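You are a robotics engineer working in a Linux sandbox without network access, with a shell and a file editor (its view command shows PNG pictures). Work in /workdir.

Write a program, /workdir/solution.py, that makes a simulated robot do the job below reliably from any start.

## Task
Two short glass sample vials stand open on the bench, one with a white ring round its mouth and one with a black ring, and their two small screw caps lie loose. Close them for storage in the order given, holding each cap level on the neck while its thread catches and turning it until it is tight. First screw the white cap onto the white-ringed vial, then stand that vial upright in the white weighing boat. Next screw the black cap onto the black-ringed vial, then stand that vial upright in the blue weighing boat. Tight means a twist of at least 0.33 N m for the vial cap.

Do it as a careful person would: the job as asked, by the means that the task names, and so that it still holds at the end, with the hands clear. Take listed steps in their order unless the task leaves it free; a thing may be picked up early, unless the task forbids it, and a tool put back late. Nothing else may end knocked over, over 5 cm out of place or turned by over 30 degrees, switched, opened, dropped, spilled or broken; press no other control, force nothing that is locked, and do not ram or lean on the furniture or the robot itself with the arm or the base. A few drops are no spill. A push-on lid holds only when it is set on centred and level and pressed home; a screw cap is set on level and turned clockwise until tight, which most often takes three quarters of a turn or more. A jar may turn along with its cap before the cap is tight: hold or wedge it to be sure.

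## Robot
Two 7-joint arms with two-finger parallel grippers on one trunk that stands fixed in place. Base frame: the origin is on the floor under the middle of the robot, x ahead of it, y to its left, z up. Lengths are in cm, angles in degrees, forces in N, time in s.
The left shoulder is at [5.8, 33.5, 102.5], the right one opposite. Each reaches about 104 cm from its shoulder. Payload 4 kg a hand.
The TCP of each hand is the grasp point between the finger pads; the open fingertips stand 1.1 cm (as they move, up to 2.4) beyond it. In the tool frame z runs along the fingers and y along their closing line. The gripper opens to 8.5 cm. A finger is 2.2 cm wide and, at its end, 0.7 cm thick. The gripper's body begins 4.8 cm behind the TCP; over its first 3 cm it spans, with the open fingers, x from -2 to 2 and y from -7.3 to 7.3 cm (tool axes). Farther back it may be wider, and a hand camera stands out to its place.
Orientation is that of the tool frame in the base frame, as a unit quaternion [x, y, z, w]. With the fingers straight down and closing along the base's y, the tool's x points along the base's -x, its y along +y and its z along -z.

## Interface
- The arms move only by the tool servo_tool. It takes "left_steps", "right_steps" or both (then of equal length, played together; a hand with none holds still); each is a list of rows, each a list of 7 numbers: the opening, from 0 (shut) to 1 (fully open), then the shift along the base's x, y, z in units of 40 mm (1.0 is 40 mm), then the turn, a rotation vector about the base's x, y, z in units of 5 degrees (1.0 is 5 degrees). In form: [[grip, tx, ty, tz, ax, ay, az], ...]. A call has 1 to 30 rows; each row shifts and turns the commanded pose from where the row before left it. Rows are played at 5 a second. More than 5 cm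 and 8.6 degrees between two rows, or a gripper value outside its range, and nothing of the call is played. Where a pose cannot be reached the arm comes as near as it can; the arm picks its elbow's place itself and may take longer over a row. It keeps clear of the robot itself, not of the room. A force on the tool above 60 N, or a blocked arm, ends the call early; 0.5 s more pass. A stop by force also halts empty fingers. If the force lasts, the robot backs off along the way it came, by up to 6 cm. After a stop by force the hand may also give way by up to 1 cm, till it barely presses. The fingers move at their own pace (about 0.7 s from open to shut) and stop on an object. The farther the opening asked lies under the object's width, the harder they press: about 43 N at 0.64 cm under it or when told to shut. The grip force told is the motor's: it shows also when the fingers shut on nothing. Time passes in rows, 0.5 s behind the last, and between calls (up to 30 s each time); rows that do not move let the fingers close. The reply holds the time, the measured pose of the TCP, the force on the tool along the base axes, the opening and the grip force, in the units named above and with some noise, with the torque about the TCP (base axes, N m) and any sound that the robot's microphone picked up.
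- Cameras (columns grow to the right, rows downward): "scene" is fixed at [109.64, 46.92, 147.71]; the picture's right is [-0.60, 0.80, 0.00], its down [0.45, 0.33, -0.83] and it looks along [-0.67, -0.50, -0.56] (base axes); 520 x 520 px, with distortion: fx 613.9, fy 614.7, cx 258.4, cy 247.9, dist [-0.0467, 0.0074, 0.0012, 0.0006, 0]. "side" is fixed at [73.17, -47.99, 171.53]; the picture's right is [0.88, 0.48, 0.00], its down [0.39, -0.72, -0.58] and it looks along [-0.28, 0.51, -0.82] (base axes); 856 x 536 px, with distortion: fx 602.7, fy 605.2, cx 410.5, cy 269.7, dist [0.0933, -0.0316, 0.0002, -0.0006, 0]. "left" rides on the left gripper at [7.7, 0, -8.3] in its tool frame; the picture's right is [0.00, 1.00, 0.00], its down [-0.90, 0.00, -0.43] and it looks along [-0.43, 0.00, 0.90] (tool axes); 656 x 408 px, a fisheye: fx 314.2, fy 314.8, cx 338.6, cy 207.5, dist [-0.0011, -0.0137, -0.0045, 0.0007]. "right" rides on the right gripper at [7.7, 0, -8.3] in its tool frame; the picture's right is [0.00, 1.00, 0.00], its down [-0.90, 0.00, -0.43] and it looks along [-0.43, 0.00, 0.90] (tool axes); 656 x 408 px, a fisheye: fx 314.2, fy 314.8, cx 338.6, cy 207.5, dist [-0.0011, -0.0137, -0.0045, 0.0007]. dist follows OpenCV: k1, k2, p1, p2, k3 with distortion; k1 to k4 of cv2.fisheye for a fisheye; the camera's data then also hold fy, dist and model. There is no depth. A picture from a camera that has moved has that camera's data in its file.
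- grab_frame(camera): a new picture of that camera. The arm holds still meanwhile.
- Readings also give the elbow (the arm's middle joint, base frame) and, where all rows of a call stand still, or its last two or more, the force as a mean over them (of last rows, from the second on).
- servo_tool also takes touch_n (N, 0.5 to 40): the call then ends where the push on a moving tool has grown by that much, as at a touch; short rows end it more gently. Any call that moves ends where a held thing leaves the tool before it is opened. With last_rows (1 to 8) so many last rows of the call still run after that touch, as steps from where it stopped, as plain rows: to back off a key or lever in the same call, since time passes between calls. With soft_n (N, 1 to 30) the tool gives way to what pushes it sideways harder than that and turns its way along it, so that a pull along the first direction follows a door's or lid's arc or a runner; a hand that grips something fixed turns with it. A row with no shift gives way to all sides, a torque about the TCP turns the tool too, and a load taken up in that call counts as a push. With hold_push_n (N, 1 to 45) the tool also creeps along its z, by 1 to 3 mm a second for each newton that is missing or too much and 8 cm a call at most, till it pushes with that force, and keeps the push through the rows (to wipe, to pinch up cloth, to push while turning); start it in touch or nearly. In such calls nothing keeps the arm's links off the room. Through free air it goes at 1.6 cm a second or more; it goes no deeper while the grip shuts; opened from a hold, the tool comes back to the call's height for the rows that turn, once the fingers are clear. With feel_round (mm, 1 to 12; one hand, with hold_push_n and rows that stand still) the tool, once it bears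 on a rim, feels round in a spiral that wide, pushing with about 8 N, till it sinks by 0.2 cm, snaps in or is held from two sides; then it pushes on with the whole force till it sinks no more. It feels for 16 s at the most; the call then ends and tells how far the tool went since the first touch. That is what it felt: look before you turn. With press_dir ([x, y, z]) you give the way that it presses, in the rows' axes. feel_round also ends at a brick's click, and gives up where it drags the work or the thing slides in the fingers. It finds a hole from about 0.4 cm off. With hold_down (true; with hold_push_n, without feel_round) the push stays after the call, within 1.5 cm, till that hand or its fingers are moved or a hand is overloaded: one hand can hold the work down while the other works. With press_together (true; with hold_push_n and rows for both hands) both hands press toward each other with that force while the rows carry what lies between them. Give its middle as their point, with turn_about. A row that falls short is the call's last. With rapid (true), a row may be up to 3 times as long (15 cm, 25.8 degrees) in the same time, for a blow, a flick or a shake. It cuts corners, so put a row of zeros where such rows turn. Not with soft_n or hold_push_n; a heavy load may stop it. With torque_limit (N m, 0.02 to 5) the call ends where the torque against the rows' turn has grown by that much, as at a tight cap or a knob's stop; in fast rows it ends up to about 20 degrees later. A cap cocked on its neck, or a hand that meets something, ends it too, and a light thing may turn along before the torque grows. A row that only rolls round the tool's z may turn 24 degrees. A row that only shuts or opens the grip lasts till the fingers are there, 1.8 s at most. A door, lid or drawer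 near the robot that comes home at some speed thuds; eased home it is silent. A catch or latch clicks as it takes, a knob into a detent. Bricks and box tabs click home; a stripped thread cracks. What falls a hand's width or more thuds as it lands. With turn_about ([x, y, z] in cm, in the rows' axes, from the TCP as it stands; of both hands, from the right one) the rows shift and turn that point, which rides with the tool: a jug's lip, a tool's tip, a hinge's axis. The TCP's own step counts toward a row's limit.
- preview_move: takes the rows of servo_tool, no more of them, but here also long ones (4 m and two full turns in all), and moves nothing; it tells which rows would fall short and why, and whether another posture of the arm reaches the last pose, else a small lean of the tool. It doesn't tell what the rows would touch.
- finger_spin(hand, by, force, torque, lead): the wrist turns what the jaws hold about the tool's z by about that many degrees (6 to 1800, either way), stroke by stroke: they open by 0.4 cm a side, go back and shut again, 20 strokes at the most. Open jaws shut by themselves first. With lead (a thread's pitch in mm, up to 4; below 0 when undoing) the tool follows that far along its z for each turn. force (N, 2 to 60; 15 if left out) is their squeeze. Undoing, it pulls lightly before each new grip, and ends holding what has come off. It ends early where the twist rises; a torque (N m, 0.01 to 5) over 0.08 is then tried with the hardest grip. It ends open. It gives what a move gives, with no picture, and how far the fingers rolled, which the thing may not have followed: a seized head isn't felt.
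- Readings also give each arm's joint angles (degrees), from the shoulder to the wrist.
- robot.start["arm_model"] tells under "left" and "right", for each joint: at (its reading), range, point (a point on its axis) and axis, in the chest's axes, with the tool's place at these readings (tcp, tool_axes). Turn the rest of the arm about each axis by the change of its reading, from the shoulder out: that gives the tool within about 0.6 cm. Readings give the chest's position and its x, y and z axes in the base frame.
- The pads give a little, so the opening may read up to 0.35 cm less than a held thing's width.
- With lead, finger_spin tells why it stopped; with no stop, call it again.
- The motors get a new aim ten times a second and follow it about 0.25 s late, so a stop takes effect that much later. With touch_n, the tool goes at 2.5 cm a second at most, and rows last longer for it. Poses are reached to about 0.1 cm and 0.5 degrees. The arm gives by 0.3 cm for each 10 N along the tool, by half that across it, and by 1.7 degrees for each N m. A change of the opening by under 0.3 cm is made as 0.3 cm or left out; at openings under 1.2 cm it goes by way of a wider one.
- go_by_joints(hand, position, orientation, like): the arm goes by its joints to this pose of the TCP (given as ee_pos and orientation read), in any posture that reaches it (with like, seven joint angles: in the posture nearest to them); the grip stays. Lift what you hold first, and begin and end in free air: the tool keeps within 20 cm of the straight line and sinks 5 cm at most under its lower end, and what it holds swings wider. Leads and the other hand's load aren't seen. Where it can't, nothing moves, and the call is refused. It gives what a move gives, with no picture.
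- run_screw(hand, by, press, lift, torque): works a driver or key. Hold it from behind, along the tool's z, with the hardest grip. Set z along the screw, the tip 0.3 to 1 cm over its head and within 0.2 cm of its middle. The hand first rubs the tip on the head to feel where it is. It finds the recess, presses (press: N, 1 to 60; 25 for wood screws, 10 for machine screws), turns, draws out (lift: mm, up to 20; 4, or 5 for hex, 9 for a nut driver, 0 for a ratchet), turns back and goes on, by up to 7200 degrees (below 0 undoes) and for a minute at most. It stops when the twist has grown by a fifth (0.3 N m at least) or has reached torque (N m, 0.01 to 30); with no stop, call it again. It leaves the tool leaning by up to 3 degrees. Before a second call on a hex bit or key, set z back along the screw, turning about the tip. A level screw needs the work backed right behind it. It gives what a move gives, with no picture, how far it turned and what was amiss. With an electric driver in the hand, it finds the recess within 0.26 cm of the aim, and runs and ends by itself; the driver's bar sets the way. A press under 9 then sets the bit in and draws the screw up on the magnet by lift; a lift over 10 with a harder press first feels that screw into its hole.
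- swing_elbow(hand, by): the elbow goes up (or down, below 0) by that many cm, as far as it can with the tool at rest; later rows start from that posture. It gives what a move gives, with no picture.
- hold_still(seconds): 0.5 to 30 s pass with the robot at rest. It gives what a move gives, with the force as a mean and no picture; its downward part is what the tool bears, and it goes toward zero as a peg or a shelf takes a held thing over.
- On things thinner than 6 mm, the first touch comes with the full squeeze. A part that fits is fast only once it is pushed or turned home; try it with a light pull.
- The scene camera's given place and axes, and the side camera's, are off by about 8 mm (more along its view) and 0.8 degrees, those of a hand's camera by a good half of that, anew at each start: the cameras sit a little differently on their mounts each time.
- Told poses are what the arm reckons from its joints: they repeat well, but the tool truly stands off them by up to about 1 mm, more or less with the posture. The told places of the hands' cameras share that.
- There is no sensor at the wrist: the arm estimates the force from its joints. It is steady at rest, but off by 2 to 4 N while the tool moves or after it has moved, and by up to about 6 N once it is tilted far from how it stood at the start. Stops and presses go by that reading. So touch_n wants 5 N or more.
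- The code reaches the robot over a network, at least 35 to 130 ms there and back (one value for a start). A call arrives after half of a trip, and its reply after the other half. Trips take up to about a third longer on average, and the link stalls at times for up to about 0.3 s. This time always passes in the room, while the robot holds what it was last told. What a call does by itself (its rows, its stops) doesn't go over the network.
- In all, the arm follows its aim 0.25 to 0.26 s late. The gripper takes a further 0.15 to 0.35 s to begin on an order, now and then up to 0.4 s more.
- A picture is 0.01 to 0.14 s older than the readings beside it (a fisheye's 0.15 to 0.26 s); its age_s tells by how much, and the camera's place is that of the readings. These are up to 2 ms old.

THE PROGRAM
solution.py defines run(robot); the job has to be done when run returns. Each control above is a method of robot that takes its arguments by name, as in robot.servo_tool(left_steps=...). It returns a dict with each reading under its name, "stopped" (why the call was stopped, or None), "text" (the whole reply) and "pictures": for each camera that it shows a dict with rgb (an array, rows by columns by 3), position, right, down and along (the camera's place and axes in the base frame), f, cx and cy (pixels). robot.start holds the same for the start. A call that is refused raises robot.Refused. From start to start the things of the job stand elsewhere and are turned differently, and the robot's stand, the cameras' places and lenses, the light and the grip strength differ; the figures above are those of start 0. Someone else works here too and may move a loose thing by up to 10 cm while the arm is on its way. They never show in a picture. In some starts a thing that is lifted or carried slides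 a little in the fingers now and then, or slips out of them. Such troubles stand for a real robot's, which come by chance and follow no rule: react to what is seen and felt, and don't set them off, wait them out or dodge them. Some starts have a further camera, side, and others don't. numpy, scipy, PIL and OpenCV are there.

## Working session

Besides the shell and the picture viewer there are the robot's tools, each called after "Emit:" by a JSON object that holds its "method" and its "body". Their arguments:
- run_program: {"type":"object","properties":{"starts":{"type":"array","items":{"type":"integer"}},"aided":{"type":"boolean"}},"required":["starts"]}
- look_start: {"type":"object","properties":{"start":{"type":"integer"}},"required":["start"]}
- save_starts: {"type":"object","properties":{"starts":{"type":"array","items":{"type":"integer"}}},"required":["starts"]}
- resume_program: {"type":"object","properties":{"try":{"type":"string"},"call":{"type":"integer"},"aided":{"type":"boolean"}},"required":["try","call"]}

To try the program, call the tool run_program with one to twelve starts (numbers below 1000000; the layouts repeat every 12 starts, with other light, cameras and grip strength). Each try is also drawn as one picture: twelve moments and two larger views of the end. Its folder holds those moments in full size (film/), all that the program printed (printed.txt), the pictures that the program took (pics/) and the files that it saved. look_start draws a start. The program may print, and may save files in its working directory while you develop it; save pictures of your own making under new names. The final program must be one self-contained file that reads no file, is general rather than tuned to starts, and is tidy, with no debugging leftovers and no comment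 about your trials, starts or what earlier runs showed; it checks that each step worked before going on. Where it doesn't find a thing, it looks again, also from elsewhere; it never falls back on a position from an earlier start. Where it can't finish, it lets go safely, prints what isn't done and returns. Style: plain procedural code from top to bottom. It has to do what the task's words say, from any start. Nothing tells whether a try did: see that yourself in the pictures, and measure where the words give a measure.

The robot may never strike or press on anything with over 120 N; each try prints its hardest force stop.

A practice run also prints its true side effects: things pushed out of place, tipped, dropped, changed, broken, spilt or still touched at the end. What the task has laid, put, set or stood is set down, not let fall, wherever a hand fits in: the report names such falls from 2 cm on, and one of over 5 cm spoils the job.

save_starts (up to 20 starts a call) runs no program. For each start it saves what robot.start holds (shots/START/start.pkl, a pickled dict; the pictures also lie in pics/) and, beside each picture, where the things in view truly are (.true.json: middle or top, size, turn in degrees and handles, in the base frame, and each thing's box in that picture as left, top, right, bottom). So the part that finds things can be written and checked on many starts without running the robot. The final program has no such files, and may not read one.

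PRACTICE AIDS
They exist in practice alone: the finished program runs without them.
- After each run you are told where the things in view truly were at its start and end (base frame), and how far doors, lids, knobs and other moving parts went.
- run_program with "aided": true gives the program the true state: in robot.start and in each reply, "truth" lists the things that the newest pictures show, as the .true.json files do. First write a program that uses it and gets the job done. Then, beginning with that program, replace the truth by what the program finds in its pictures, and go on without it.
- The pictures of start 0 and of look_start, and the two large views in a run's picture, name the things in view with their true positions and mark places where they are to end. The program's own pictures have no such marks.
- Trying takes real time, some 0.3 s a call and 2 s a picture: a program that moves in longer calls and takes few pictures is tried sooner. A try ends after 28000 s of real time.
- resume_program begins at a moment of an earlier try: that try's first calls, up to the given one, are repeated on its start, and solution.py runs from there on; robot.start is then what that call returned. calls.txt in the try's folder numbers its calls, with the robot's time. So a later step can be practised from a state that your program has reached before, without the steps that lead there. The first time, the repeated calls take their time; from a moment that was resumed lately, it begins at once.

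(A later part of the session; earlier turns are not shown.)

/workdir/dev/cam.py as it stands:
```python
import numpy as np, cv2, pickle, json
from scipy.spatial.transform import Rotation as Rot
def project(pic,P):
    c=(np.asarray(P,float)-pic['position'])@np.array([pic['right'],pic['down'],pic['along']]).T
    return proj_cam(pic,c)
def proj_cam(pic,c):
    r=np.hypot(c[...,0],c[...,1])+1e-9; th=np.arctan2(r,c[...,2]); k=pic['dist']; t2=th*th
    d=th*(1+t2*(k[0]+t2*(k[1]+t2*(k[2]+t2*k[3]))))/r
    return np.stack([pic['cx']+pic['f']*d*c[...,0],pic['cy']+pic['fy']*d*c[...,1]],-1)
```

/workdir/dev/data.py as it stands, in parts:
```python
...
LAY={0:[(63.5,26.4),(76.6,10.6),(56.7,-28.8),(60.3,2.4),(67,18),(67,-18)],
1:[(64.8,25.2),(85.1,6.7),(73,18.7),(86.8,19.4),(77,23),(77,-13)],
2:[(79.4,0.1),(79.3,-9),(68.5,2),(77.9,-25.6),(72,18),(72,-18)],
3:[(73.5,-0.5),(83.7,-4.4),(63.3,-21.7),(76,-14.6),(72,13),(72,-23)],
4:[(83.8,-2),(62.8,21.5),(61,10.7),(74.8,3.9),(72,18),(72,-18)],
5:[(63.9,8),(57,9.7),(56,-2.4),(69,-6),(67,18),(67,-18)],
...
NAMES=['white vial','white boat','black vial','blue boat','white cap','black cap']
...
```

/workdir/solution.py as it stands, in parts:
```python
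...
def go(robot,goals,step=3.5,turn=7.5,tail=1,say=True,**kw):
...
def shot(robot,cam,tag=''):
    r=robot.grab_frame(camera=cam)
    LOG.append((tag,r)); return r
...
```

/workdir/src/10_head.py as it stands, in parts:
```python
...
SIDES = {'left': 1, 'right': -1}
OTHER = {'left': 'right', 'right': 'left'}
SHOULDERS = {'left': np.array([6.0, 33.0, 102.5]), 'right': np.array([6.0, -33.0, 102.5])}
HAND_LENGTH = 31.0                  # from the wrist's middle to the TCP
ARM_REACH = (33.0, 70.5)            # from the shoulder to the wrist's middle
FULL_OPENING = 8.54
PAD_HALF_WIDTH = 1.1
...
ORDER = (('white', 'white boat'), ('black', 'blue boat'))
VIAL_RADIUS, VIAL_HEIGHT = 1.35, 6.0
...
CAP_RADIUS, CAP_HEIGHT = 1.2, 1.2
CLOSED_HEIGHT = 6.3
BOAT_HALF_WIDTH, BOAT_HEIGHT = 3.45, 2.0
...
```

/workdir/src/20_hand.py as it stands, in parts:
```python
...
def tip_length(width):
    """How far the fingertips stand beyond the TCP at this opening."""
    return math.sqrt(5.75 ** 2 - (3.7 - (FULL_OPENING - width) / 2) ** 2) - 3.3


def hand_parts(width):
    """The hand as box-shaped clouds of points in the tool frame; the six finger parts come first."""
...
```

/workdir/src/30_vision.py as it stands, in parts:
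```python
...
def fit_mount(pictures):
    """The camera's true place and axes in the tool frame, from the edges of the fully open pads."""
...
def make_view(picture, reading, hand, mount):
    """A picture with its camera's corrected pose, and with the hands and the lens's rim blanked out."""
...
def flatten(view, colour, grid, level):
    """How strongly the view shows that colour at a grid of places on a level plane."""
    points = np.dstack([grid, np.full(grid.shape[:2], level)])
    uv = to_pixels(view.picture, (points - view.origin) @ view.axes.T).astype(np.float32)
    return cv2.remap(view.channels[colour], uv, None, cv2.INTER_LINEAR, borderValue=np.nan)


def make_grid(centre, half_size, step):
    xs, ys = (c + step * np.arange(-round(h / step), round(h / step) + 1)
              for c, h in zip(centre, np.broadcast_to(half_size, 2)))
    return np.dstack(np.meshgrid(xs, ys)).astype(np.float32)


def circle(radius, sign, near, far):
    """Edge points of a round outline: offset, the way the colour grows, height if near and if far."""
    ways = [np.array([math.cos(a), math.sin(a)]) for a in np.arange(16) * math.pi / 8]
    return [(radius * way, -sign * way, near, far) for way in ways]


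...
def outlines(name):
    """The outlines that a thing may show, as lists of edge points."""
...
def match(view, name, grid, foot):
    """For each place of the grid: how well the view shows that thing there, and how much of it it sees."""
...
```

```bash
cd /workdir && cat > src/35_find.py <<'E'
def locate(views, name, centre, half_size, foot, avoid=()):
    """The place within a window where the views together best show a thing, and how well they do."""
    coarse = 0.3 if 'boat' in name else 0.15
    for step, half in ((coarse, half_size), (coarse / 5, 2 * coarse)):
        grid = make_grid(centre, half, step)
        total, weights = 0.0, 0.0
        for view in views:
            score, share = match(view, name, grid, foot)
            slant = np.linalg.norm(grid - view.origin[:2], axis=2) / (view.origin[2] - foot)
            weight = share * np.exp(-slant ** 2) if len(views) > 1 else 6.0
            total, weights = total + weight * score, weights + weight
        score = total / (weights + 0.3)
        for place in avoid:
            score[np.linalg.norm(grid - place, axis=2) < 2.0] *= 0.3
        best = np.unravel_index(np.argmax(score), score.shape)
        centre = grid[best].astype(float)
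    return centre, float(score[best])


def bench_height(views, places, guess):
    """The height of the bench at which the single views agree on where these things are."""
    shifts, slants = [], []
    for name, place in places.items():
        level = guess + outlines(name)[0][0][3]
        seen = [(view, *locate([view], name, place, 4.0, guess)) for view in views
                if np.linalg.norm(view.origin[:2] - place) < 1.1 * (view.origin[2] - level)]
        seen = [(found, (found - view.origin[:2]) / (view.origin[2] - level))
                for view, found, score in seen if score > least_score(name)]
        if len(seen) > 1:
            shift, slant = (np.array(seen) - np.mean(seen, axis=0)).transpose(1, 0, 2)
            shifts += list(shift.ravel())
            slants += list(slant.ravel())
    return guess + np.dot(shifts, slants) / (np.dot(slants, slants) + 1e-3)


def front_edge(views, bench):
    """The x of the bench's front edge, where its colour gives way to the floor's."""
    grid = make_grid((60.0, 0.0), (18.0, 45.0), 0.2)
    change = 0.0
    for colour, weight in (('blue', 1.0), ('black', 0.3)):
        strips = np.vstack([flatten(view, colour, grid, bench)[np.abs(grid[:, 0, 1] - view.origin[1]) < 25]
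                            for view in views])
        steps = np.ma.masked_invalid(strips[:, 4:] - strips[:, :-4])
        change = change + weight * np.abs(np.ma.median(steps, axis=0).filled(0)) * (steps.count(axis=0) > 200)
    return float(grid[0, 2 + np.argmax(np.convolve(change, np.ones(3), 'same')), 0])


def least_score(name):
    return {'vial': 0.09, 'cap': 0.14, 'closed': 0.1, 'boat': 0.2}[name.split()[1]]


E
cat > src/40_motion.py <<'E'
# ---------------------------------------------------------------- moving

class Setback(Exception):
    """A step did not work; the hands are cleared and the bench is surveyed again."""


def lean(azimuth, tilt):
    """The tool pointing down and tilted toward an azimuth, its camera on that side, its closing line level."""
    return Rotation.from_euler('xyz', [180, -tilt, azimuth], degrees=True)


def heading(hand, place):
    way = np.asarray(place)[:2] - SHOULDERS[hand][:2]
    return math.degrees(math.atan2(way[1], way[0]))


def wrist_bend(hand, position, rotation, spare=0.0):
    """How far the tool points below the forearm's line with the elbow up; NaN if out of reach."""
    along = rotation.apply(UP)
    wrist = position - HAND_LENGTH * along - SHOULDERS[hand]
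    span, out = np.linalg.norm(wrist), np.linalg.norm(wrist[:2])
    if not ARM_REACH[0] + spare < span < ARM_REACH[1] - spare:
        return math.nan
    forearm = math.atan2(wrist[2], out) - math.acos((31.4 ** 2 + span ** 2 - 42.1 ** 2) / (2 * 31.4 * span))
    return math.degrees(forearm - math.atan2(along[2], along[:2] @ wrist[:2] / out))


def pose(job, hand):
    return np.array(job.reading[hand + '_ee_pos']), Rotation.from_quat(job.reading[hand + '_orientation'])


def row(job, hand, shift=(0, 0, 0), turn=(0, 0, 0)):
    return [job.opening[hand] / FULL_OPENING, *(float(s) / 4 for s in shift), *(float(t) / 5 for t in turn)]


def rows_along(job, hand, path, step):
    """Rows that lead the tool through a list of poses, at most a step (cm) or twice that (degrees) each."""
    rows = []
    for (start, was), (goal, turned) in zip([pose(job, hand)] + path, path):
        shift, turn = goal - start, (turned * was.inv()).as_rotvec(degrees=True)
        count = max(1, math.ceil(np.linalg.norm(shift) / step), math.ceil(np.linalg.norm(turn) / 7))
        rows += [row(job, hand, shift / count, turn / count)] * count
    return rows


def play(job, rows, **options):
    """Play rows, given for each hand that moves. Tells whether they were stopped."""
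    length = max(len(steps) for steps in rows.values())
    rows = {hand + '_steps': steps + [row(job, hand)] * (length - len(steps)) for hand, steps in rows.items()}
    for first in range(0, length, 30):
        job.reading = job.robot.servo_tool(**{key: steps[first:first + 30] for key, steps in rows.items()}, **options)
        if job.reading['stopped']:
            break
    for hand, name in job.held.items():
        if name and (job.reading[hand + '_width'] < 1.0 or 'left the' in str(job.reading['stopped'])):
            job.held[hand] = None
            raise Setback(f'the {name} slipped out of the fingers')
    return bool(job.reading['stopped'])


def move(job, hand, path, step=2.5, within=1.0):
    """Lead the tool through a list of poses and check that it ends within this distance of the last."""
    for _ in range(4):
        if play(job, {hand: rows_along(job, hand, path, step) + [row(job, hand)]}):
            raise Setback(f'the {hand} hand was stopped: {job.reading["stopped"]}')
        path = path[-1:]
        miss = np.linalg.norm(pose(job, hand)[0] - path[0][0])
        if miss > 1.5:
            raise Setback(f'the {hand} hand cannot reach its place')
        if miss <= within:
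            return


def shift_by(job, hand, shift, **options):
    position, rotation = pose(job, hand)
    move(job, hand, [(position + shift, rotation)], **options)


def touch(job, hand, goal, step=0.15):
    """Move slowly toward a position until something is felt. Tells whether it was."""
    return play(job, {hand: rows_along(job, hand, [(goal, pose(job, hand)[1])], step)}, touch_n=6)


def set_fingers(job, hand, opening):
    job.opening[hand] = opening
    play(job, {hand: [row(job, hand)] * 3})
    return job.reading[hand + '_width']


def travel(job, hand, position, azimuth, tilt):
    """Take an empty hand through free air to a pose, into the posture with the elbow up."""
    rotation = lean(azimuth, tilt)
    way = heading(hand, position - HAND_LENGTH * rotation.apply(UP))
    bend = np.nan_to_num(wrist_bend(hand, position, rotation))
    like = [-SIDES[hand] * way, 35, 0, 85, 0, bend, -SIDES[hand] * (azimuth - way)]
    try:
        job.reading = job.robot.go_by_joints(hand=hand, position=position.tolist(),
                                             orientation=rotation.as_quat().tolist(), like=[float(q) for q in like])
    except job.robot.Refused:
        move(job, hand, [(position, rotation)])
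    if np.linalg.norm(pose(job, hand)[0] - position) > 1.5:
        raise Setback(f'the {hand} hand did not get through')


def withdraw(job, hand):
    """Draw an open hand back along its fingers and up, and take it to its own side."""
    position, rotation = pose(job, hand)
    if position[2] < job.bench + TRAVEL_HEIGHT - 2:
        back = position - 7 * rotation.apply(UP)
        move(job, hand, [(back, rotation), (raised(job, hand, back, rotation), rotation)])
    travel(job, hand, np.array([50.0, 42.0 * SIDES[hand], job.bench + 24]), 0, 20)


def raised(job, hand, position, rotation):
    """The position at travelling height over a given one, drawn in as far as the arm's reach demands."""
    position = np.array([*position[:2], max(position[2], job.bench + TRAVEL_HEIGHT)])
    inward = (SHOULDERS[hand] - position) * [1, 1, 0] / 70
    while np.linalg.norm(position - HAND_LENGTH * rotation.apply(UP) - SHOULDERS[hand]) > ARM_REACH[1]:
        position = position + inward
    return position


# ---------------------------------------------------------------- looking about

def grab(job, hand):
    return job.robot.grab_frame(camera=hand)['pictures'][hand], job.reading, hand


def survey_views(job, x):
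    """Sweep both hands along the bench, calibrate their cameras and return what these saw."""
    shots = []
    for ys in ((40, -8), (24, -24), (8, -40)):
        goals = {hand: np.array([x, y, job.bench + 19]) for hand, y in zip(SIDES, ys)}
        job.opening = dict.fromkeys(SIDES, FULL_OPENING)
        for hand in () if shots else SIDES:
            travel(job, hand, goals[hand], 0, 30)
        play(job, {hand: rows_along(job, hand, [(goals[hand], lean(0, 30))], 3.5) + [row(job, hand)] * 2
                   for hand in SIDES})
        shots += [grab(job, hand) for hand in SIDES]
    for hand in SIDES:
        job.pad_pictures[hand] += [picture for picture, _, camera in shots if camera == hand]
        job.mount[hand] = fit_mount(job.pad_pictures[hand])
        withdraw(job, hand)
    return [make_view(*shot, job.mount[shot[2]]) for shot in shots]


def survey(job):
    """Find the boats, the vials and the loose caps, looking from a second line if one is missing."""
    views = []
    for x in (62.0, 71.0):
        views += survey_views(job, x)
        for _ in range(2 if job.edge is None else 0):
            marks = {name: locate(views, name, (72, 0), (26, 48), job.bench)[0] for name in ('blue boat', 'white boat')}
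            job.bench = bench_height(views, marks, job.bench)
            job.edge = front_edge(views, job.bench)
        job.places = {}
        names = [boat for _, boat in ORDER] + [vial_name(job, colour) for colour, _ in ORDER]
        names += [colour + ' cap' for colour, _ in ORDER if colour not in job.closed]
        for name in names:
            avoid = [place for other, place in job.places.items() if 'boat' not in other] + job.doubted.get(name, [])
            place, score = locate(views, name, (job.edge + 17, 0), (17, 46), job.bench, avoid)
            if score > least_score(name):
                job.places[name] = place
        if len(job.places) == len(names):
            return


def vial_name(job, colour):
    return colour + (' closed' if colour in job.closed else ' vial')


def look(job, hand, name):
    """Refresh a thing's place with a hand's camera and return it. It must be near where it was thought to be."""
    views = [make_view(*grab(job, hand), job.mount[hand])]
    expected = job.places.pop(name)
    avoid = [place for other, place in job.places.items() if 'boat' not in other + name]
    for window in (1.5, 11.0):
        place, score = locate(views, name, expected, window, job.bench, avoid)
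        if score > least_score(name) * (1 if window < 2 else 1.4):
            job.places[name] = place
            if np.linalg.norm(place - expected) > 1.8:
                raise Setback(f'the {name} has been moved')
            return place
    job.doubted[name] = [expected]
    raise Setback(f'the {name} is not where it was seen')


E
cat > src/50_plan.py <<'E'
# ---------------------------------------------------------------- planning

def bulk(name):
    """A thing's radius and height."""
    return {'vial': (VIAL_RADIUS, VIAL_HEIGHT), 'closed': (VIAL_RADIUS, CLOSED_HEIGHT),
            'cap': (CAP_RADIUS, CAP_HEIGHT), 'boat': (4.5, BOAT_HEIGHT)}[name.split()[1]]


def opening_for(name):
    return 3.8 if 'cap' in name else 4.8


def obstacles(job, *ignored):
    """The other things as upright cylinders: x, y, radius and the height of the top."""
    found = [(*place, bulk(name)[0], job.bench + bulk(name)[1])
             for name, place in job.places.items() if name not in ignored]
    return np.array(found).reshape(-1, 4)


def room(points, cylinders):
    """The least distance, counted up to 3 cm, from these points to these cylinders."""
    aside = np.linalg.norm(points[:, None, :2] - cylinders[:, :2], axis=2) - cylinders[:, 2]
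    return np.min(np.maximum(aside, (points[:, None, 2] - cylinders[:, 3]) * 2), initial=3.0)


def grip_position(job, name, place, rotation):
    """Where the TCP is when the fingers hold a thing that stands at this place."""
    along = rotation.apply(UP)
    slant = np.linalg.norm(along[:2])
    tip = np.array([*place, job.bench])
    if 'cap' in name:
        tip += 1.3 * along * [1, 1, 0] + (0.2 + PAD_HALF_WIDTH * slant) * UP
    else:
        tip += 1.3 * along + (2.3 if slant > 0.9 else 3.8) * UP
    return tip - tip_length(2 * bulk(name)[0]) * along


def best_azimuth(job, hand, name, place, tilt, ignored=(), spare=0.0):
    """The cheapest way to come at a thing with this tilt, as (cost, azimuth); the cost is infinite for none."""
    cylinders = obstacles(job, name, *ignored)
    points = np.vstack(hand_parts(opening_for(name)))
    best = (math.inf, None)
    for swing in (0, 15, -15, 30, -30, 45, -45, 60, -60, 75, -75, 90, -90)[:13 if tilt < 25 else 7 if tilt < 60 else 5]:
        if abs(swing) / 60 >= best[0]:
            break
        azimuth = heading(hand, place) + swing
        rotation = lean(azimuth, tilt)
        stops = [grip_position(job, name, place, rotation) - back * rotation.apply(UP) for back in (0, 3, 6)]
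        bends = np.array([wrist_bend(hand, stop, rotation, spare) for stop in stops[::2]])
        if np.all(bends * (1 if tilt < 60 else -1) > 10 + spare):
            free = room(np.vstack([rotation.apply(points) + stop for stop in stops]), cylinders)
            if free > 0.3 + spare / 2:
                best = min(best, (abs(swing) / 60 + max(0.0, 1.5 - free) * 2, azimuth))
    return best


def best_carry(job, name, goal, ignored=()):
    """The cheapest way to take a thing to a goal in one grip, as (cost, (hand, tilt, first and last azimuth))."""
    best = (math.inf, None)
    for hand, tilt in itertools.product(SIDES, range(0, 55, 5)):
        if tilt / 20 < best[0]:
            (cost, first), (more, last) = (best_azimuth(job, hand, name, place, tilt, ignored)
                                           for place in (job.places[name], goal))
            if tilt / 20 + cost + more < best[0]:
                best = (tilt / 20 + cost + more, (hand, tilt, first, last))
    return best


def free_spots(job, name, near):
    """Bare places on the bench for a thing, those nearest to a given place first."""
    spots = make_grid((job.edge + 13, 0), (10, 40), 2.0).reshape(-1, 2).astype(float)
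    cylinders = obstacles(job, name)
    gaps = np.linalg.norm(spots[:, None] - cylinders[:, :2], axis=2) - cylinders[:, 2]
    spots = spots[np.all(gaps > 4.0, axis=1)]
    return spots[np.argsort(np.linalg.norm(spots - near, axis=1) + 2 * np.maximum(0, job.edge + 7 - spots[:, 0]))]


def capping_at(job, colour, capper, place, spare):
    """How the other hand can hold a vial at this place for this one to close it, as (cost, azimuth)."""
    above = np.array([*place, job.bench + 10.5])
    others = obstacles(job, colour + ' vial', colour + ' cap')
    if math.isnan(wrist_bend(capper, above, lean(0, 0), spare)) or room(np.array([above - 5.2 * UP]), others) < 3:
        return math.inf, None
    return best_azimuth(job, OTHER[capper], colour + ' vial', place, HOLDING_TILT, [colour + ' cap'], spare)


def plan_capping(job, colour):
    """Choose the hand that turns the cap, the place for it and the holding hand's azimuth."""
    vial, cap = job.places[colour + ' vial'], job.places[colour + ' cap']
    plans = []
    for capper in SIDES:
        staging = 0.0 if best_azimuth(job, capper, colour + ' cap', cap, 0)[0] < math.inf else 1.5
        spots = [(vial, 0.0)] + [(spot, 1.0) for spot in free_spots(job, colour + ' vial', vial)]
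        found = 0
        for spot, moved in spots:
            cost, azimuth = capping_at(job, colour, capper, spot, moved)
            if azimuth is not None:
                cost += staging + 6 * moved + 0.1 * np.linalg.norm(spot - vial) + 0.04 * np.linalg.norm(spot - cap)
                plans.append((cost + 0.3 * moved * max(0.0, job.edge + 7 - spot[0]), capper, spot, azimuth))
                found += 1
            if found == 8:
                break
    if not plans:
        raise Setback(f'there is no place where both hands reach the {colour} vial')
    return min(plans, key=lambda plan: plan[0])[1:]


def route(job, hand, name, goal, last_rotation):
    """Poses that carry a held thing low over the bench to above a goal, round or over what is in the way."""
    start, rotation = pose(job, hand)
    radius, cylinders = bulk(name)[0], obstacles(job, name)
    foot = np.array([*job.places[name], job.bench])
    load = [foot + [*offset, 0] for offset, *_ in circle(radius, 1, 0, 0)]
    points = np.vstack([*hand_parts(2 * radius), rotation.inv().apply(load - start)])
    turn = (last_rotation * rotation.inv()).as_rotvec()
    way = goal - start
    across = np.cross(UP, way) / (np.linalg.norm(way) + 1e-6)
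    best = (math.inf, None)
    for detour, part in [(0, 0.5), *itertools.product((4, -4, 8, -8, 12, -12), (0.25, 0.5, 0.75))]:
        corners = np.array([start, start + part * way + detour * across, goal])
        lengths = np.r_[0, np.cumsum(np.linalg.norm(np.diff(corners, axis=0), axis=1))] + [0, 1e-3, 2e-3]
        shares = np.linspace(0, 1, 2 + int(lengths[-1] / 1.5))
        path = [(np.array([np.interp(share * lengths[-1], lengths, axis) for axis in corners.T]),
                 Rotation.from_rotvec(share * turn) * rotation) for share in shares]
        lifts = []
        for position, turned in path:
            placed = turned.apply(points) + position
            over = np.linalg.norm(placed[:, None, :2] - cylinders[:, :2], axis=2) < cylinders[:, 2] + 1.0
            lifts.append(np.max((cylinders[:, 3] + 0.8 - placed[:, None, 2]) * over, initial=0.8))
        lifts = maximum_filter1d(lifts, 3)
        path = [(position + lift * UP, turned) for (position, turned), lift in zip(path, lifts)]
        cost = lengths[-1] * np.mean(1 + lifts ** 2 / 2)
        cost += 1000 * sum(not wrist_bend(hand, *stop) > 5 for stop in path)
        cost += 1000 * (corners[1, 0] < min(start[0], goal[0], job.edge + 4) - 0.1)
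        if cost < best[0]:
            best = (cost, path)
    return best[1]


E
cat > src/60_job.py <<'E'
# ---------------------------------------------------------------- handling

def grasp(job, hand, name, azimuth, tilt):
    """Come at a standing thing, looking twice on the way, and shut the fingers on it."""
    rotation = lean(azimuth, tilt)
    along = rotation.apply(UP)
    job.opening[hand] = opening_for(name)
    for back in (8.0, 4.0):
        stop = grip_position(job, name, job.places[name], rotation) - back * along
        if back == 8.0:
            travel(job, hand, raised(job, hand, stop, rotation), azimuth, tilt)
        move(job, hand, [(stop, rotation)])
        look(job, hand, name)
    goal = grip_position(job, name, job.places[name], rotation)
    move(job, hand, [(goal - 3 * along, rotation)], within=0.1)
    if touch(job, hand, goal - 0.6 * along, step=0.5):
        raise Setback(f'the fingers met something on their way to the {name}')
    move(job, hand, [(goal + 0.3 * UP * ('cap' in name), rotation)], within=0.06)
    if 'cap' in name:
        if not touch(job, hand, goal - 1.0 * UP):
            raise Setback('the bench was not felt beside the cap')
        job.bench += pose(job, hand)[0][2] + 0.3 - goal[2]
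        shift_by(job, hand, 0.3 * UP, within=0.05)
    width = set_fingers(job, hand, 0.0)
    if not -0.4 < width - 2 * bulk(name)[0] < 0.25:
        set_fingers(job, hand, opening_for(name))
        raise Setback(f'the fingers did not get the {name}')


def pick_up(job, hand, name, azimuth, tilt):
    grasp(job, hand, name, azimuth, tilt)
    job.held[hand] = name


def set_down(job, hand, place, rotation):
    """Lower the held thing onto a place until it is felt to stand, and let go."""
    name = job.held[hand]
    goal = grip_position(job, name, place, rotation)
    position = pose(job, hand)[0]
    move(job, hand, [(np.array([*goal[:2], position[2]]), rotation)], within=0.1)
    touch(job, hand, goal + 0.8 * UP, step=0.5) or touch(job, hand, goal - 1.0 * UP)
    job.held[hand], job.places[name] = None, place
    set_fingers(job, hand, opening_for(name))
    shift_by(job, hand, 0.3 * UP)


def carry(job, name, goal, boat=None):
    """Take a thing to a goal, or part of the way if no hand reaches both places with one tilt."""
    _, way = best_carry(job, name, goal)
    if way is None:
        for goal in free_spots(job, name, (job.places[name] + goal) / 2)[:40]:
            _, way = best_carry(job, name, goal)
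            boat = None
            if way:
                break
        else:
            raise Setback(f'no hand can get at the {name}')
    hand, tilt, first, last = way
    rotation = lean(last, tilt)
    pick_up(job, hand, name, first, tilt)
    move(job, hand, route(job, hand, name, grip_position(job, name, goal, rotation), rotation))
    set_down(job, hand, look(job, hand, boat) if boat else goal, rotation)
    withdraw(job, hand)


def seat_cap(job, hand, colour, rotation):
    """Set the held cap level onto the neck. Returns the way from the TCP to the cap's axis, in the tool frame."""
    cap, vial = colour + ' cap', colour + ' vial'
    seated = grip_position(job, cap, job.places[vial], rotation)[2] + SEATED_HEIGHT
    for _ in range(3):
        place = look(job, hand, vial)
        move(job, hand, [(np.array([*place, seated + 1.1]), rotation)], within=0.04)
        touch(job, hand, np.array([*place, seated - 0.8]))
        if pose(job, hand)[0][2] > seated + 0.25:
            play(job, {hand: [row(job, hand)] * 5}, hold_push_n=8, feel_round=4)
        if abs(pose(job, hand)[0][2] - seated) < 0.3:
            return np.zeros(3)
        shift_by(job, hand, (seated + 2 - pose(job, hand)[0][2]) * UP)
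    raise Setback(f'the {cap} does not sit on the neck')


def tighten(job, hand, offset):
    """Turn the seated cap clockwise, stroke by stroke, until it is tight."""
    start, first = pose(job, hand)
    turned = 0.0
    while turned < 720:
        stroke = [row(job, hand, (0, 0, -THREAD_PITCH * 6 / 360), (0, 0, -6))] * (STROKE // 6)
        stopped = play(job, {hand: stroke + [row(job, hand)]}, torque_limit=0.45)
        turned += (first * pose(job, hand)[1].inv()).as_rotvec(degrees=True)[2]
        play(job, {hand: [row(job, hand)] * 3})
        loaded = job.reading[hand + '_ft_torque'][2]
        job.held[hand] = None
        set_fingers(job, hand, 3.4)
        twist = loaded - job.reading[hand + '_ft_torque'][2]
        if stopped and twist > 0.4:
            return
        move(job, hand, [(start - THREAD_PITCH * turned / 360 * UP, first)], within=0.06)
        set_fingers(job, hand, 0.0)
    raise Setback('the cap does not get tight')


def close_vial(job, colour):
    """Do the next step toward closing a vial: bring it or its cap within reach, or screw the cap on."""
    vial, cap = colour + ' vial', colour + ' cap'
    capper, place, azimuth = plan_capping(job, colour)
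    if np.any(place != job.places[vial]):
        return carry(job, vial, place)
    _, cap_azimuth = best_azimuth(job, capper, cap, job.places[cap], 0)
    if cap_azimuth is None:
        for spot in free_spots(job, cap, job.places[cap]):
            if best_azimuth(job, capper, cap, spot, 0, spare=1.0)[0] < 1:
                return carry(job, cap, spot)
        raise Setback(f'there is no place to pick the {cap} up from')
    holder, rotation = OTHER[capper], lean(azimuth + STROKE / 2, 0)
    pick_up(job, capper, cap, cap_azimuth, 0)
    above = grip_position(job, cap, place, rotation)
    move(job, capper, route(job, capper, cap, above, rotation) + [(above + (SEATED_HEIGHT + 2) * UP, rotation)])
    look(job, capper, vial)
    grasp(job, holder, vial, azimuth, HOLDING_TILT)
    tighten(job, capper, seat_cap(job, capper, colour, rotation))
    job.closed.add(colour)
    withdraw(job, capper)
    set_fingers(job, holder, opening_for(vial))
    withdraw(job, holder)


def clear_hands(job):
    """After a setback: let go of what stands, set down what is carried, and take the hands away."""
    for hand in sorted(SIDES, key=lambda hand: pose(job, hand)[1].apply(UP)[2], reverse=True):
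        if not job.held[hand]:
            set_fingers(job, hand, max(job.opening[hand], 4.8))
            withdraw(job, hand)
    for hand, name in job.held.items():
        if name:
            position, rotation = pose(job, hand)
            for spot in free_spots(job, name, position[:2]):
                goal = grip_position(job, name, spot, rotation)
                if wrist_bend(hand, goal + 3 * UP, rotation) > 10:
                    break
            move(job, hand, [(np.array([*goal[:2], position[2]]), rotation)])
            set_down(job, hand, spot, rotation)
            withdraw(job, hand)


def next_step(job):
    """Do the next thing that the job needs. Returns False when nothing is left."""
    for colour, boat in ORDER:
        vial = vial_name(job, colour)
        for name in (vial, boat if colour in job.closed else colour + ' cap'):
            if name not in job.places:
                raise Setback(f'the {name} cannot be found')
        if colour not in job.closed:
            close_vial(job, colour)
            return True
        if np.linalg.norm(job.places[vial] - job.places[boat]) > 1.3:
            carry(job, vial, job.places[boat], boat)
            return True
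    return False


def run(robot):
    job = SimpleNamespace(robot=robot, reading=robot.start, opening=dict.fromkeys(SIDES, FULL_OPENING),
                          held=dict.fromkeys(SIDES), pad_pictures={hand: [] for hand in SIDES}, mount={},
                          bench=USUAL_BENCH_HEIGHT, edge=None, places={}, doubted={}, closed=set())
    setbacks = 0
    while setbacks < 3:
        try:
            survey(job)
            if not next_step(job):
                print('Both vials are closed and stand in their boats.')
                return
        except Setback as setback:
            print(f'Setback: {setback}.')
            setbacks += 1
            clear_hands(job)
    print('Not done.')
E
python3 - <<'E'
s=open('/workdir/src/10_head.py').read()
s=s.replace("UP = np","""# The work.
USUAL_BENCH_HEIGHT = 88.0           # a first guess; the true height is measured
TRAVEL_HEIGHT = 17.0                # of the TCP over the bench
HOLDING_TILT = 70
SEATED_HEIGHT = 5.4                 # of the cap's rim when it rests on the thread's start
THREAD_PITCH = 0.4
STROKE = 60

UP = np""")
open('/workdir/src/10_head.py','w').write(s)
E
cat > dev/tail.py <<'E'


# ---- development logging
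import pickle as _pk, time as _tm, traceback as _tb
_LOG=[]; _TXT=[]; _T=[0.0]
def _f(x):
    if isinstance(x,Rotation):
        M=x.as_matrix(); return 'R(%.0f,%.0f)'%(np.degrees(np.arctan2(M[1,0],M[0,0])),np.degrees(np.arccos(np.clip(-M[2,2],-1,1))))
    if isinstance(x,np.ndarray): return str(np.round(x,2).tolist()) if x.size<10 else 'arr'
    if isinstance(x,(float,np.floating)): return '%.3f'%x
    if isinstance(x,SimpleNamespace): return '.'
    if isinstance(x,(list,tuple)): return '('+','.join(map(_f,x))+')' if len(x)<5 else '[%d]'%len(x)
    if isinstance(x,dict): return '{'+','.join(f'{k}:{_f(v)}' for k,v in x.items())+'}' if len(x)<8 else '{}'
    return str(x)
def _say(s): _TXT.append('%6.1f %s'%(_T[0],s))
def _wrap(name,before=False):
    fn=globals()[name]
    def w(*a,**k):
        if before: _say('> '+name+_f(tuple(a[1:])) if len(a)<6 else '> '+name)
        t=_tm.process_time(); r=fn(*a,**k)
        if not before: _say('  %s(%s) = %s [%.1fs]'%(name,','.join(_f(x) for x in a[1:4]),_f(r),_tm.process_time()-t))
        return r
    globals()[name]=w
for _n in 'locate bench_height front_edge plan_capping best_carry'.split(): _wrap(_n)
for _n in 'survey grasp set_down carry seat_cap tighten clear_hands look withdraw'.split(): _wrap(_n,True)
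class _Rob:
    def __init__(s,r): s.r=r; s.start=r.start; s.Refused=r.Refused; s.n=0; s.last=r.start
    def __getattr__(s,name):
        def call(**k):
            try: r=getattr(s.r,name)(**k)
            except s.Refused as e:
                _say('   REFUSED %s %s'%(name,e)); raise
            s.n+=1
            _LOG.append((name,k,dict(r),{q:v for q,v in s.last.items() if q.startswith(('left_','right_'))}))
            if 'time' in r: _T[0]=r['time']
            if name=='grab_frame':
                _say('   #%d pic %s '%(s.n,k['camera'])+' '.join('%s%s%s'%(t['name'].split()[-1],t['centre'],'/%d'%t['tilt'] if t['tilt'] else '') for t in r.get('truth',[]) if t['name'] in('vial','vial cap','weighing boat') and t['centre'][2]<94.5).replace(', ',','))
            elif 'left_ee_pos' in r:
                s.last=r
                hs=[h for h in SIDES if h+'_steps' in k or k.get('hand')==h]
                ex=[l[:230] for l in r['text'].split('\n') if l.strip() and not l.startswith(('left_','right_','chest','time','left joints','right joints'))]
                _say('   #%d %s%s '%(s.n,name[:5],{q:v for q,v in k.items() if not q.endswith('steps') and q not in('hand','position','orientation','like')} or '')+' | '.join('%s %s %s w%s F%s T%s%s'%(h[0],r[h+'_ee_pos'],_f(Rotation.from_quat(r[h+'_orientation'])),r[h+'_width'],r[h+'_ft_force'],r[h+'_ft_torque'][2],' J%s'%np.round(r[h+'_joint angles']).astype(int).tolist()) for h in hs).replace(', ',',')+(' !! '+' / '.join(ex) if ex else ''))
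            return r
        return call
_run=run; _print=print
def print(s): _say('PRINT '+s); _print('%.0f %s'%(_T[0],s))
def run(robot):
    try: _run(_Rob(robot))
    except Exception: _say(_tb.format_exc()); _print(_tb.format_exc()[-500:])
    finally:
        open('trace.txt','w').write('\n'.join(_TXT)+'\n'); _pk.dump(_LOG,open('log.pkl','wb'))
E
cat > build.sh <<'E'
#!/bin/bash
cd /workdir
if [ "$1" = final ]; then cat src/*.py > solution.py; else cat src/*.py dev/tail.py > solution.py; fi
python3 -m py_compile solution.py && wc -l solution.py
E
chmod +x build.sh && ./build.sh
cat > dev/t3.py <<'E'
import sys,glob,time; sys.path.insert(0,'/workdir/dev')
from data import LAY,NAMES
exec(''.join(open(f).read() for f in sorted(glob.glob('/workdir/src/*.py'))))
np.set_printoptions(suppress=True,precision=1)
for s in range(12):
    job=SimpleNamespace(bench=86.0,edge=LAY[s][4][0]-13.5,places={n:np.array(p,float) for n,p in zip(NAMES,LAY[s])},closed=set())
    t=time.time(); out=f'{s}:'
    for colour,boat in ORDER:
        vial,cap=colour+' vial',colour+' cap'
        for it in range(4):
            capper,place,az=plan_capping(job,colour)
            if np.any(place!=job.places[vial]):
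                c,w=best_carry(job,vial,place); out+=f' mv {job.places[vial]}->{place} {w and (w[0][0],w[1])}'; job.places[vial]=place; continue
            if best_azimuth(job,capper,cap,job.places[cap],0)[1] is None:
                for spot in free_spots(job, cap, job.places[cap]):
                    if best_azimuth(job, capper, cap, spot, 0, spare=1.0)[0] < 1: break
                c,w=best_carry(job,cap,spot); out+=f' cap {job.places[cap]}->{spot} {w and (w[0][0],w[1])}'; job.places[cap]=spot; continue
            out+=f' CAP {capper[0]} swing {az-heading(OTHER[capper],place):.0f}'; break
        del job.places[cap]; job.places[colour+' closed']=job.places.pop(vial)
        c,w=best_carry(job,colour+' closed',job.places[boat]); out+=f' boat {w and (w[0][0],w[1])} {c:.1f}\n   '; job.places[colour+' closed']=job.places[boat]
    print(out,round(time.time()-t,1))
E
python3 dev/t3.py
```

```text
816 solution.py
0: CAP l swing 0 boat ('l', 15) 1.8
    CAP r swing 0 boat ('r', 0) 0.0
    0.1
1: cap [77. 23.]->[70.5 24. ] ('l', 10) CAP l swing 0 boat ('l', 30) 3.2
    mv [73.  18.7]->[68.5 16. ] ('l', 5) cap [ 77. -13.]->[66.5  8. ] ('r', 15) CAP l swing 0 boat ('l', 25) 2.7
    0.6
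2: mv [79.4  0.1]->[67.5 14. ] ('l', 25) cap [72. 18.]->[69.5 20. ] ('l', 5) CAP l swing 0 boat ('r', 20) 2.3
    mv [68.5  2. ]->[65.5 -8. ] ('l', 10) cap [ 72. -18.]->[ 69.5 -18. ] ('r', 5) CAP r swing 0 boat ('r', 10) 1.2
    0.3
3: mv [73.5 -0.5]->[65.5  8. ] ('l', 15) cap [72. 13.]->[67.5 16. ] ('l', 5) CAP l swing 0 boat ('r', 30) 3.2
    cap [ 72. -23.]->[ 69.5 -24. ] ('r', 5) CAP r swing 0 boat ('r', 10) 1.2
    0.3
4: mv [83.8 -2. ]->[65.5 -8. ] ('r', 30) cap [72. 18.]->[63.5 -2. ] ('l', 5) CAP r swing 0 boat ('l', 10) 1.2
    cap [ 72. -18.]->[65.5  6. ] ('r', 15) CAP l swing 0 boat ('l', 15) 1.8
    0.8
5: mv [63.9  8. ]->[68.5 24. ] ('l', 0) CAP l swing 0 boat ('l', 0) 0.0
    CAP r swing 30 boat ('r', 5) 0.6
    0.2
6: mv [76.8  9.5]->[67.5 16. ] ('l', 15) cap [72. 13.]->[65.5  8. ] ('l', 5) CAP l swing 0 boat ('l', 20) 2.3
    mv [ 59.7 -14.9]->[ 65.5 -24. ] ('r', 0) cap [ 72. -23.]->[ 69.5 -20. ] ('r', 5) CAP r swing 0 boat ('r', 0) 0.0
    0.4
7: mv [80.5 17.1]->[69.5 20. ] ('l', 20) cap [72. 13.]->[67.5 12. ] ('l', 5) CAP l swing 0 boat ('l', 25) 2.7
    cap [ 72. -23.]->[ 69.5 -24. ] ('r', 5) CAP r swing 0 boat ('r', 15) 1.8
    0.3
8: CAP l swing -15 boat ('l', 0) 0.0
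    CAP r swing 0 boat ('r', 5) 0.6
    0.1
9: mv [74.1  2.1]->[65.5 10. ] ('l', 15) cap [72. 23.]->[69.5 24. ] ('l', 5) CAP l swing 0 boat ('l', 30) 3.2
    mv [ 79.3 -15.4]->[ 69.5 -22. ] ('r', 15) cap [ 72. -13.]->[ 67.5 -14. ] ('r', 5) CAP r swing 0 boat ('r', 0) 0.0
    0.3
10: CAP l swing 0 boat ('l', 10) 1.2
    CAP r swing 0 boat ('r', 15) 1.8
    0.1
11: cap [72. 23.]->[69.5 24. ] ('l', 5) CAP l swing 0 boat ('l', 15) 1.8
    cap [ 72. -13.]->[ 67.5 -14. ] ('r', 5) CAP r swing 0 boat ('l', 20) 2.3
    0.2
```

Emit:
{"method": "run_program", "body": {"starts": [0,2], "aided": true}}

```text
start 0: the program ran to its end; ended at 597 s after 384 calls; force stops 0; side effects: none; picture: runs/008_start0/film.png
truly, at the start (base frame, cm): vial middle [63.5, 26.4, 89.0], turned -28.0 degrees; weighing boat middle [76.6, 10.6, 87.0], turned -144.0 degrees; vial middle [56.7, -28.8, 89.0], turned -7.0 degrees; weighing boat middle [60.3, 2.4, 87.0], turned -30.0 degrees; vial cap middle [67.0, 18.0, 86.6], turned -90.0 degrees; vial cap middle [67.0, -18.0, 86.6], turned -90.0 degrees
truly, at the end (base frame, cm): vial middle [62.3, 24.6, 89.0], turned -59.0 degrees; weighing boat middle [76.6, 10.6, 87.0], turned -144.0 degrees; vial middle [56.7, -28.8, 89.0], turned -7.0 degrees; weighing boat middle [60.3, 2.4, 87.0], turned -30.0 degrees; vial cap middle [62.3, 24.6, 91.7], turned 62.0 degrees; vial cap middle [67.0, -18.0, 86.6], turned -90.0 degrees; vial cap middle [85.0, 50.0, 95.3], turned -90.0 degrees; tall vial middle [85.0, 50.0, 90.8], turned -90.0 degrees; stirring rod middle [83.0, -30.0, 86.3], turned -88.0 degrees; teaspoon middle [84.0, 28.0, 86.7], turned -86.0 degrees
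truly, parts that move: balance tare button slides from 0 (shut) to 2 (open) mm: -0 at the start, -0 to -0 on the way, -0 at the end; pellet press power button slides from 0 (shut) to 2 (open) mm: -0 at the start, -0 to -0 on the way, -0 at the end; pellet press release button slides from 0 (shut) to 2 (open) mm: -0 at the start, -0 to -0 on the way, -0 at the end; pellet press start button slides from 0 (shut) to 2 (open) mm: -0 at the start, -0 to -0 on the way, -0 at the end; pellet press guard door turns from 0 (shut) to 115 (open) degrees: 0 at the start, 0 to 0 on the way, 0 at the end; mixer cup slides from 0 (shut) to 3 (open) mm: -0 at the start, -0 to -0 on the way, -0 at the end; balance right door slides from 0 (shut) to 150 (open) mm: 0 at the start, 0 to 0 on the way, 0 at the end; balance left door slides from 0 (shut) to 150 (open) mm: 0 at the start, 0 to 0 on the way, 0 at the end
471 Setback: the cap does not get tight.
535 Setback: the white vial cannot be found.
587 Setback: the white vial cannot be found.
597 Not done.

start 2: the program ran to its end; ended at 697 s after 453 calls; force stops 0; side effects: none; picture: runs/008_start2/film.png
truly, at the start (base frame, cm): vial middle [79.4, 0.1, 89.0], turned 163.0 degrees; weighing boat middle [79.3, -9.0, 87.0], turned -34.0 degrees; vial middle [68.5, 2.0, 89.0], turned 127.0 degrees; weighing boat middle [77.9, -25.6, 87.0], turned 142.0 degrees; vial cap middle [72.0, -18.0, 86.6], turned -90.0 degrees
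truly, at the end (base frame, cm): vial middle [66.2, 12.6, 89.0], turned 140.0 degrees; weighing boat middle [79.3, -9.0, 87.0], turned -34.0 degrees; vial middle [68.5, 2.0, 89.0], turned 127.0 degrees; weighing boat middle [77.9, -25.6, 87.0], turned 142.0 degrees; vial cap middle [66.2, 12.6, 91.7], turned 34.0 degrees; vial cap middle [72.0, -18.0, 86.6], turned -90.0 degrees; vial cap middle [90.0, 50.0, 95.3], turned -90.0 degrees
truly, parts that move: balance tare button slides from 0 (shut) to 2 (open) mm: -0 at the start, -0 to -0 on the way, -0 at the end; pellet press power button slides from 0 (shut) to 2 (open) mm: -0 at the start, -0 to -0 on the way, -0 at the end; pellet press release button slides from 0 (shut) to 2 (open) mm: -0 at the start, -0 to -0 on the way, -0 at the end; pellet press start button slides from 0 (shut) to 2 (open) mm: -0 at the start, -0 to -0 on the way, -0 at the end; pellet press guard door turns from 0 (shut) to 115 (open) degrees: 0 at the start, 0 to 0 on the way, 0 at the end; mixer cup slides from 0 (shut) to 3 (open) mm: -0 at the start, -0 to -0 on the way, -0 at the end; balance right door slides from 0 (shut) to 150 (open) mm: 0 at the start, 0 to 0 on the way, 0 at the end; balance left door slides from 0 (shut) to 150 (open) mm: 0 at the start, 0 to 0 on the way, 0 at the end
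573 Setback: the cap does not get tight.
635 Setback: the white vial cannot be found.
687 Setback: the white vial cannot be found.
697 Not done.
```

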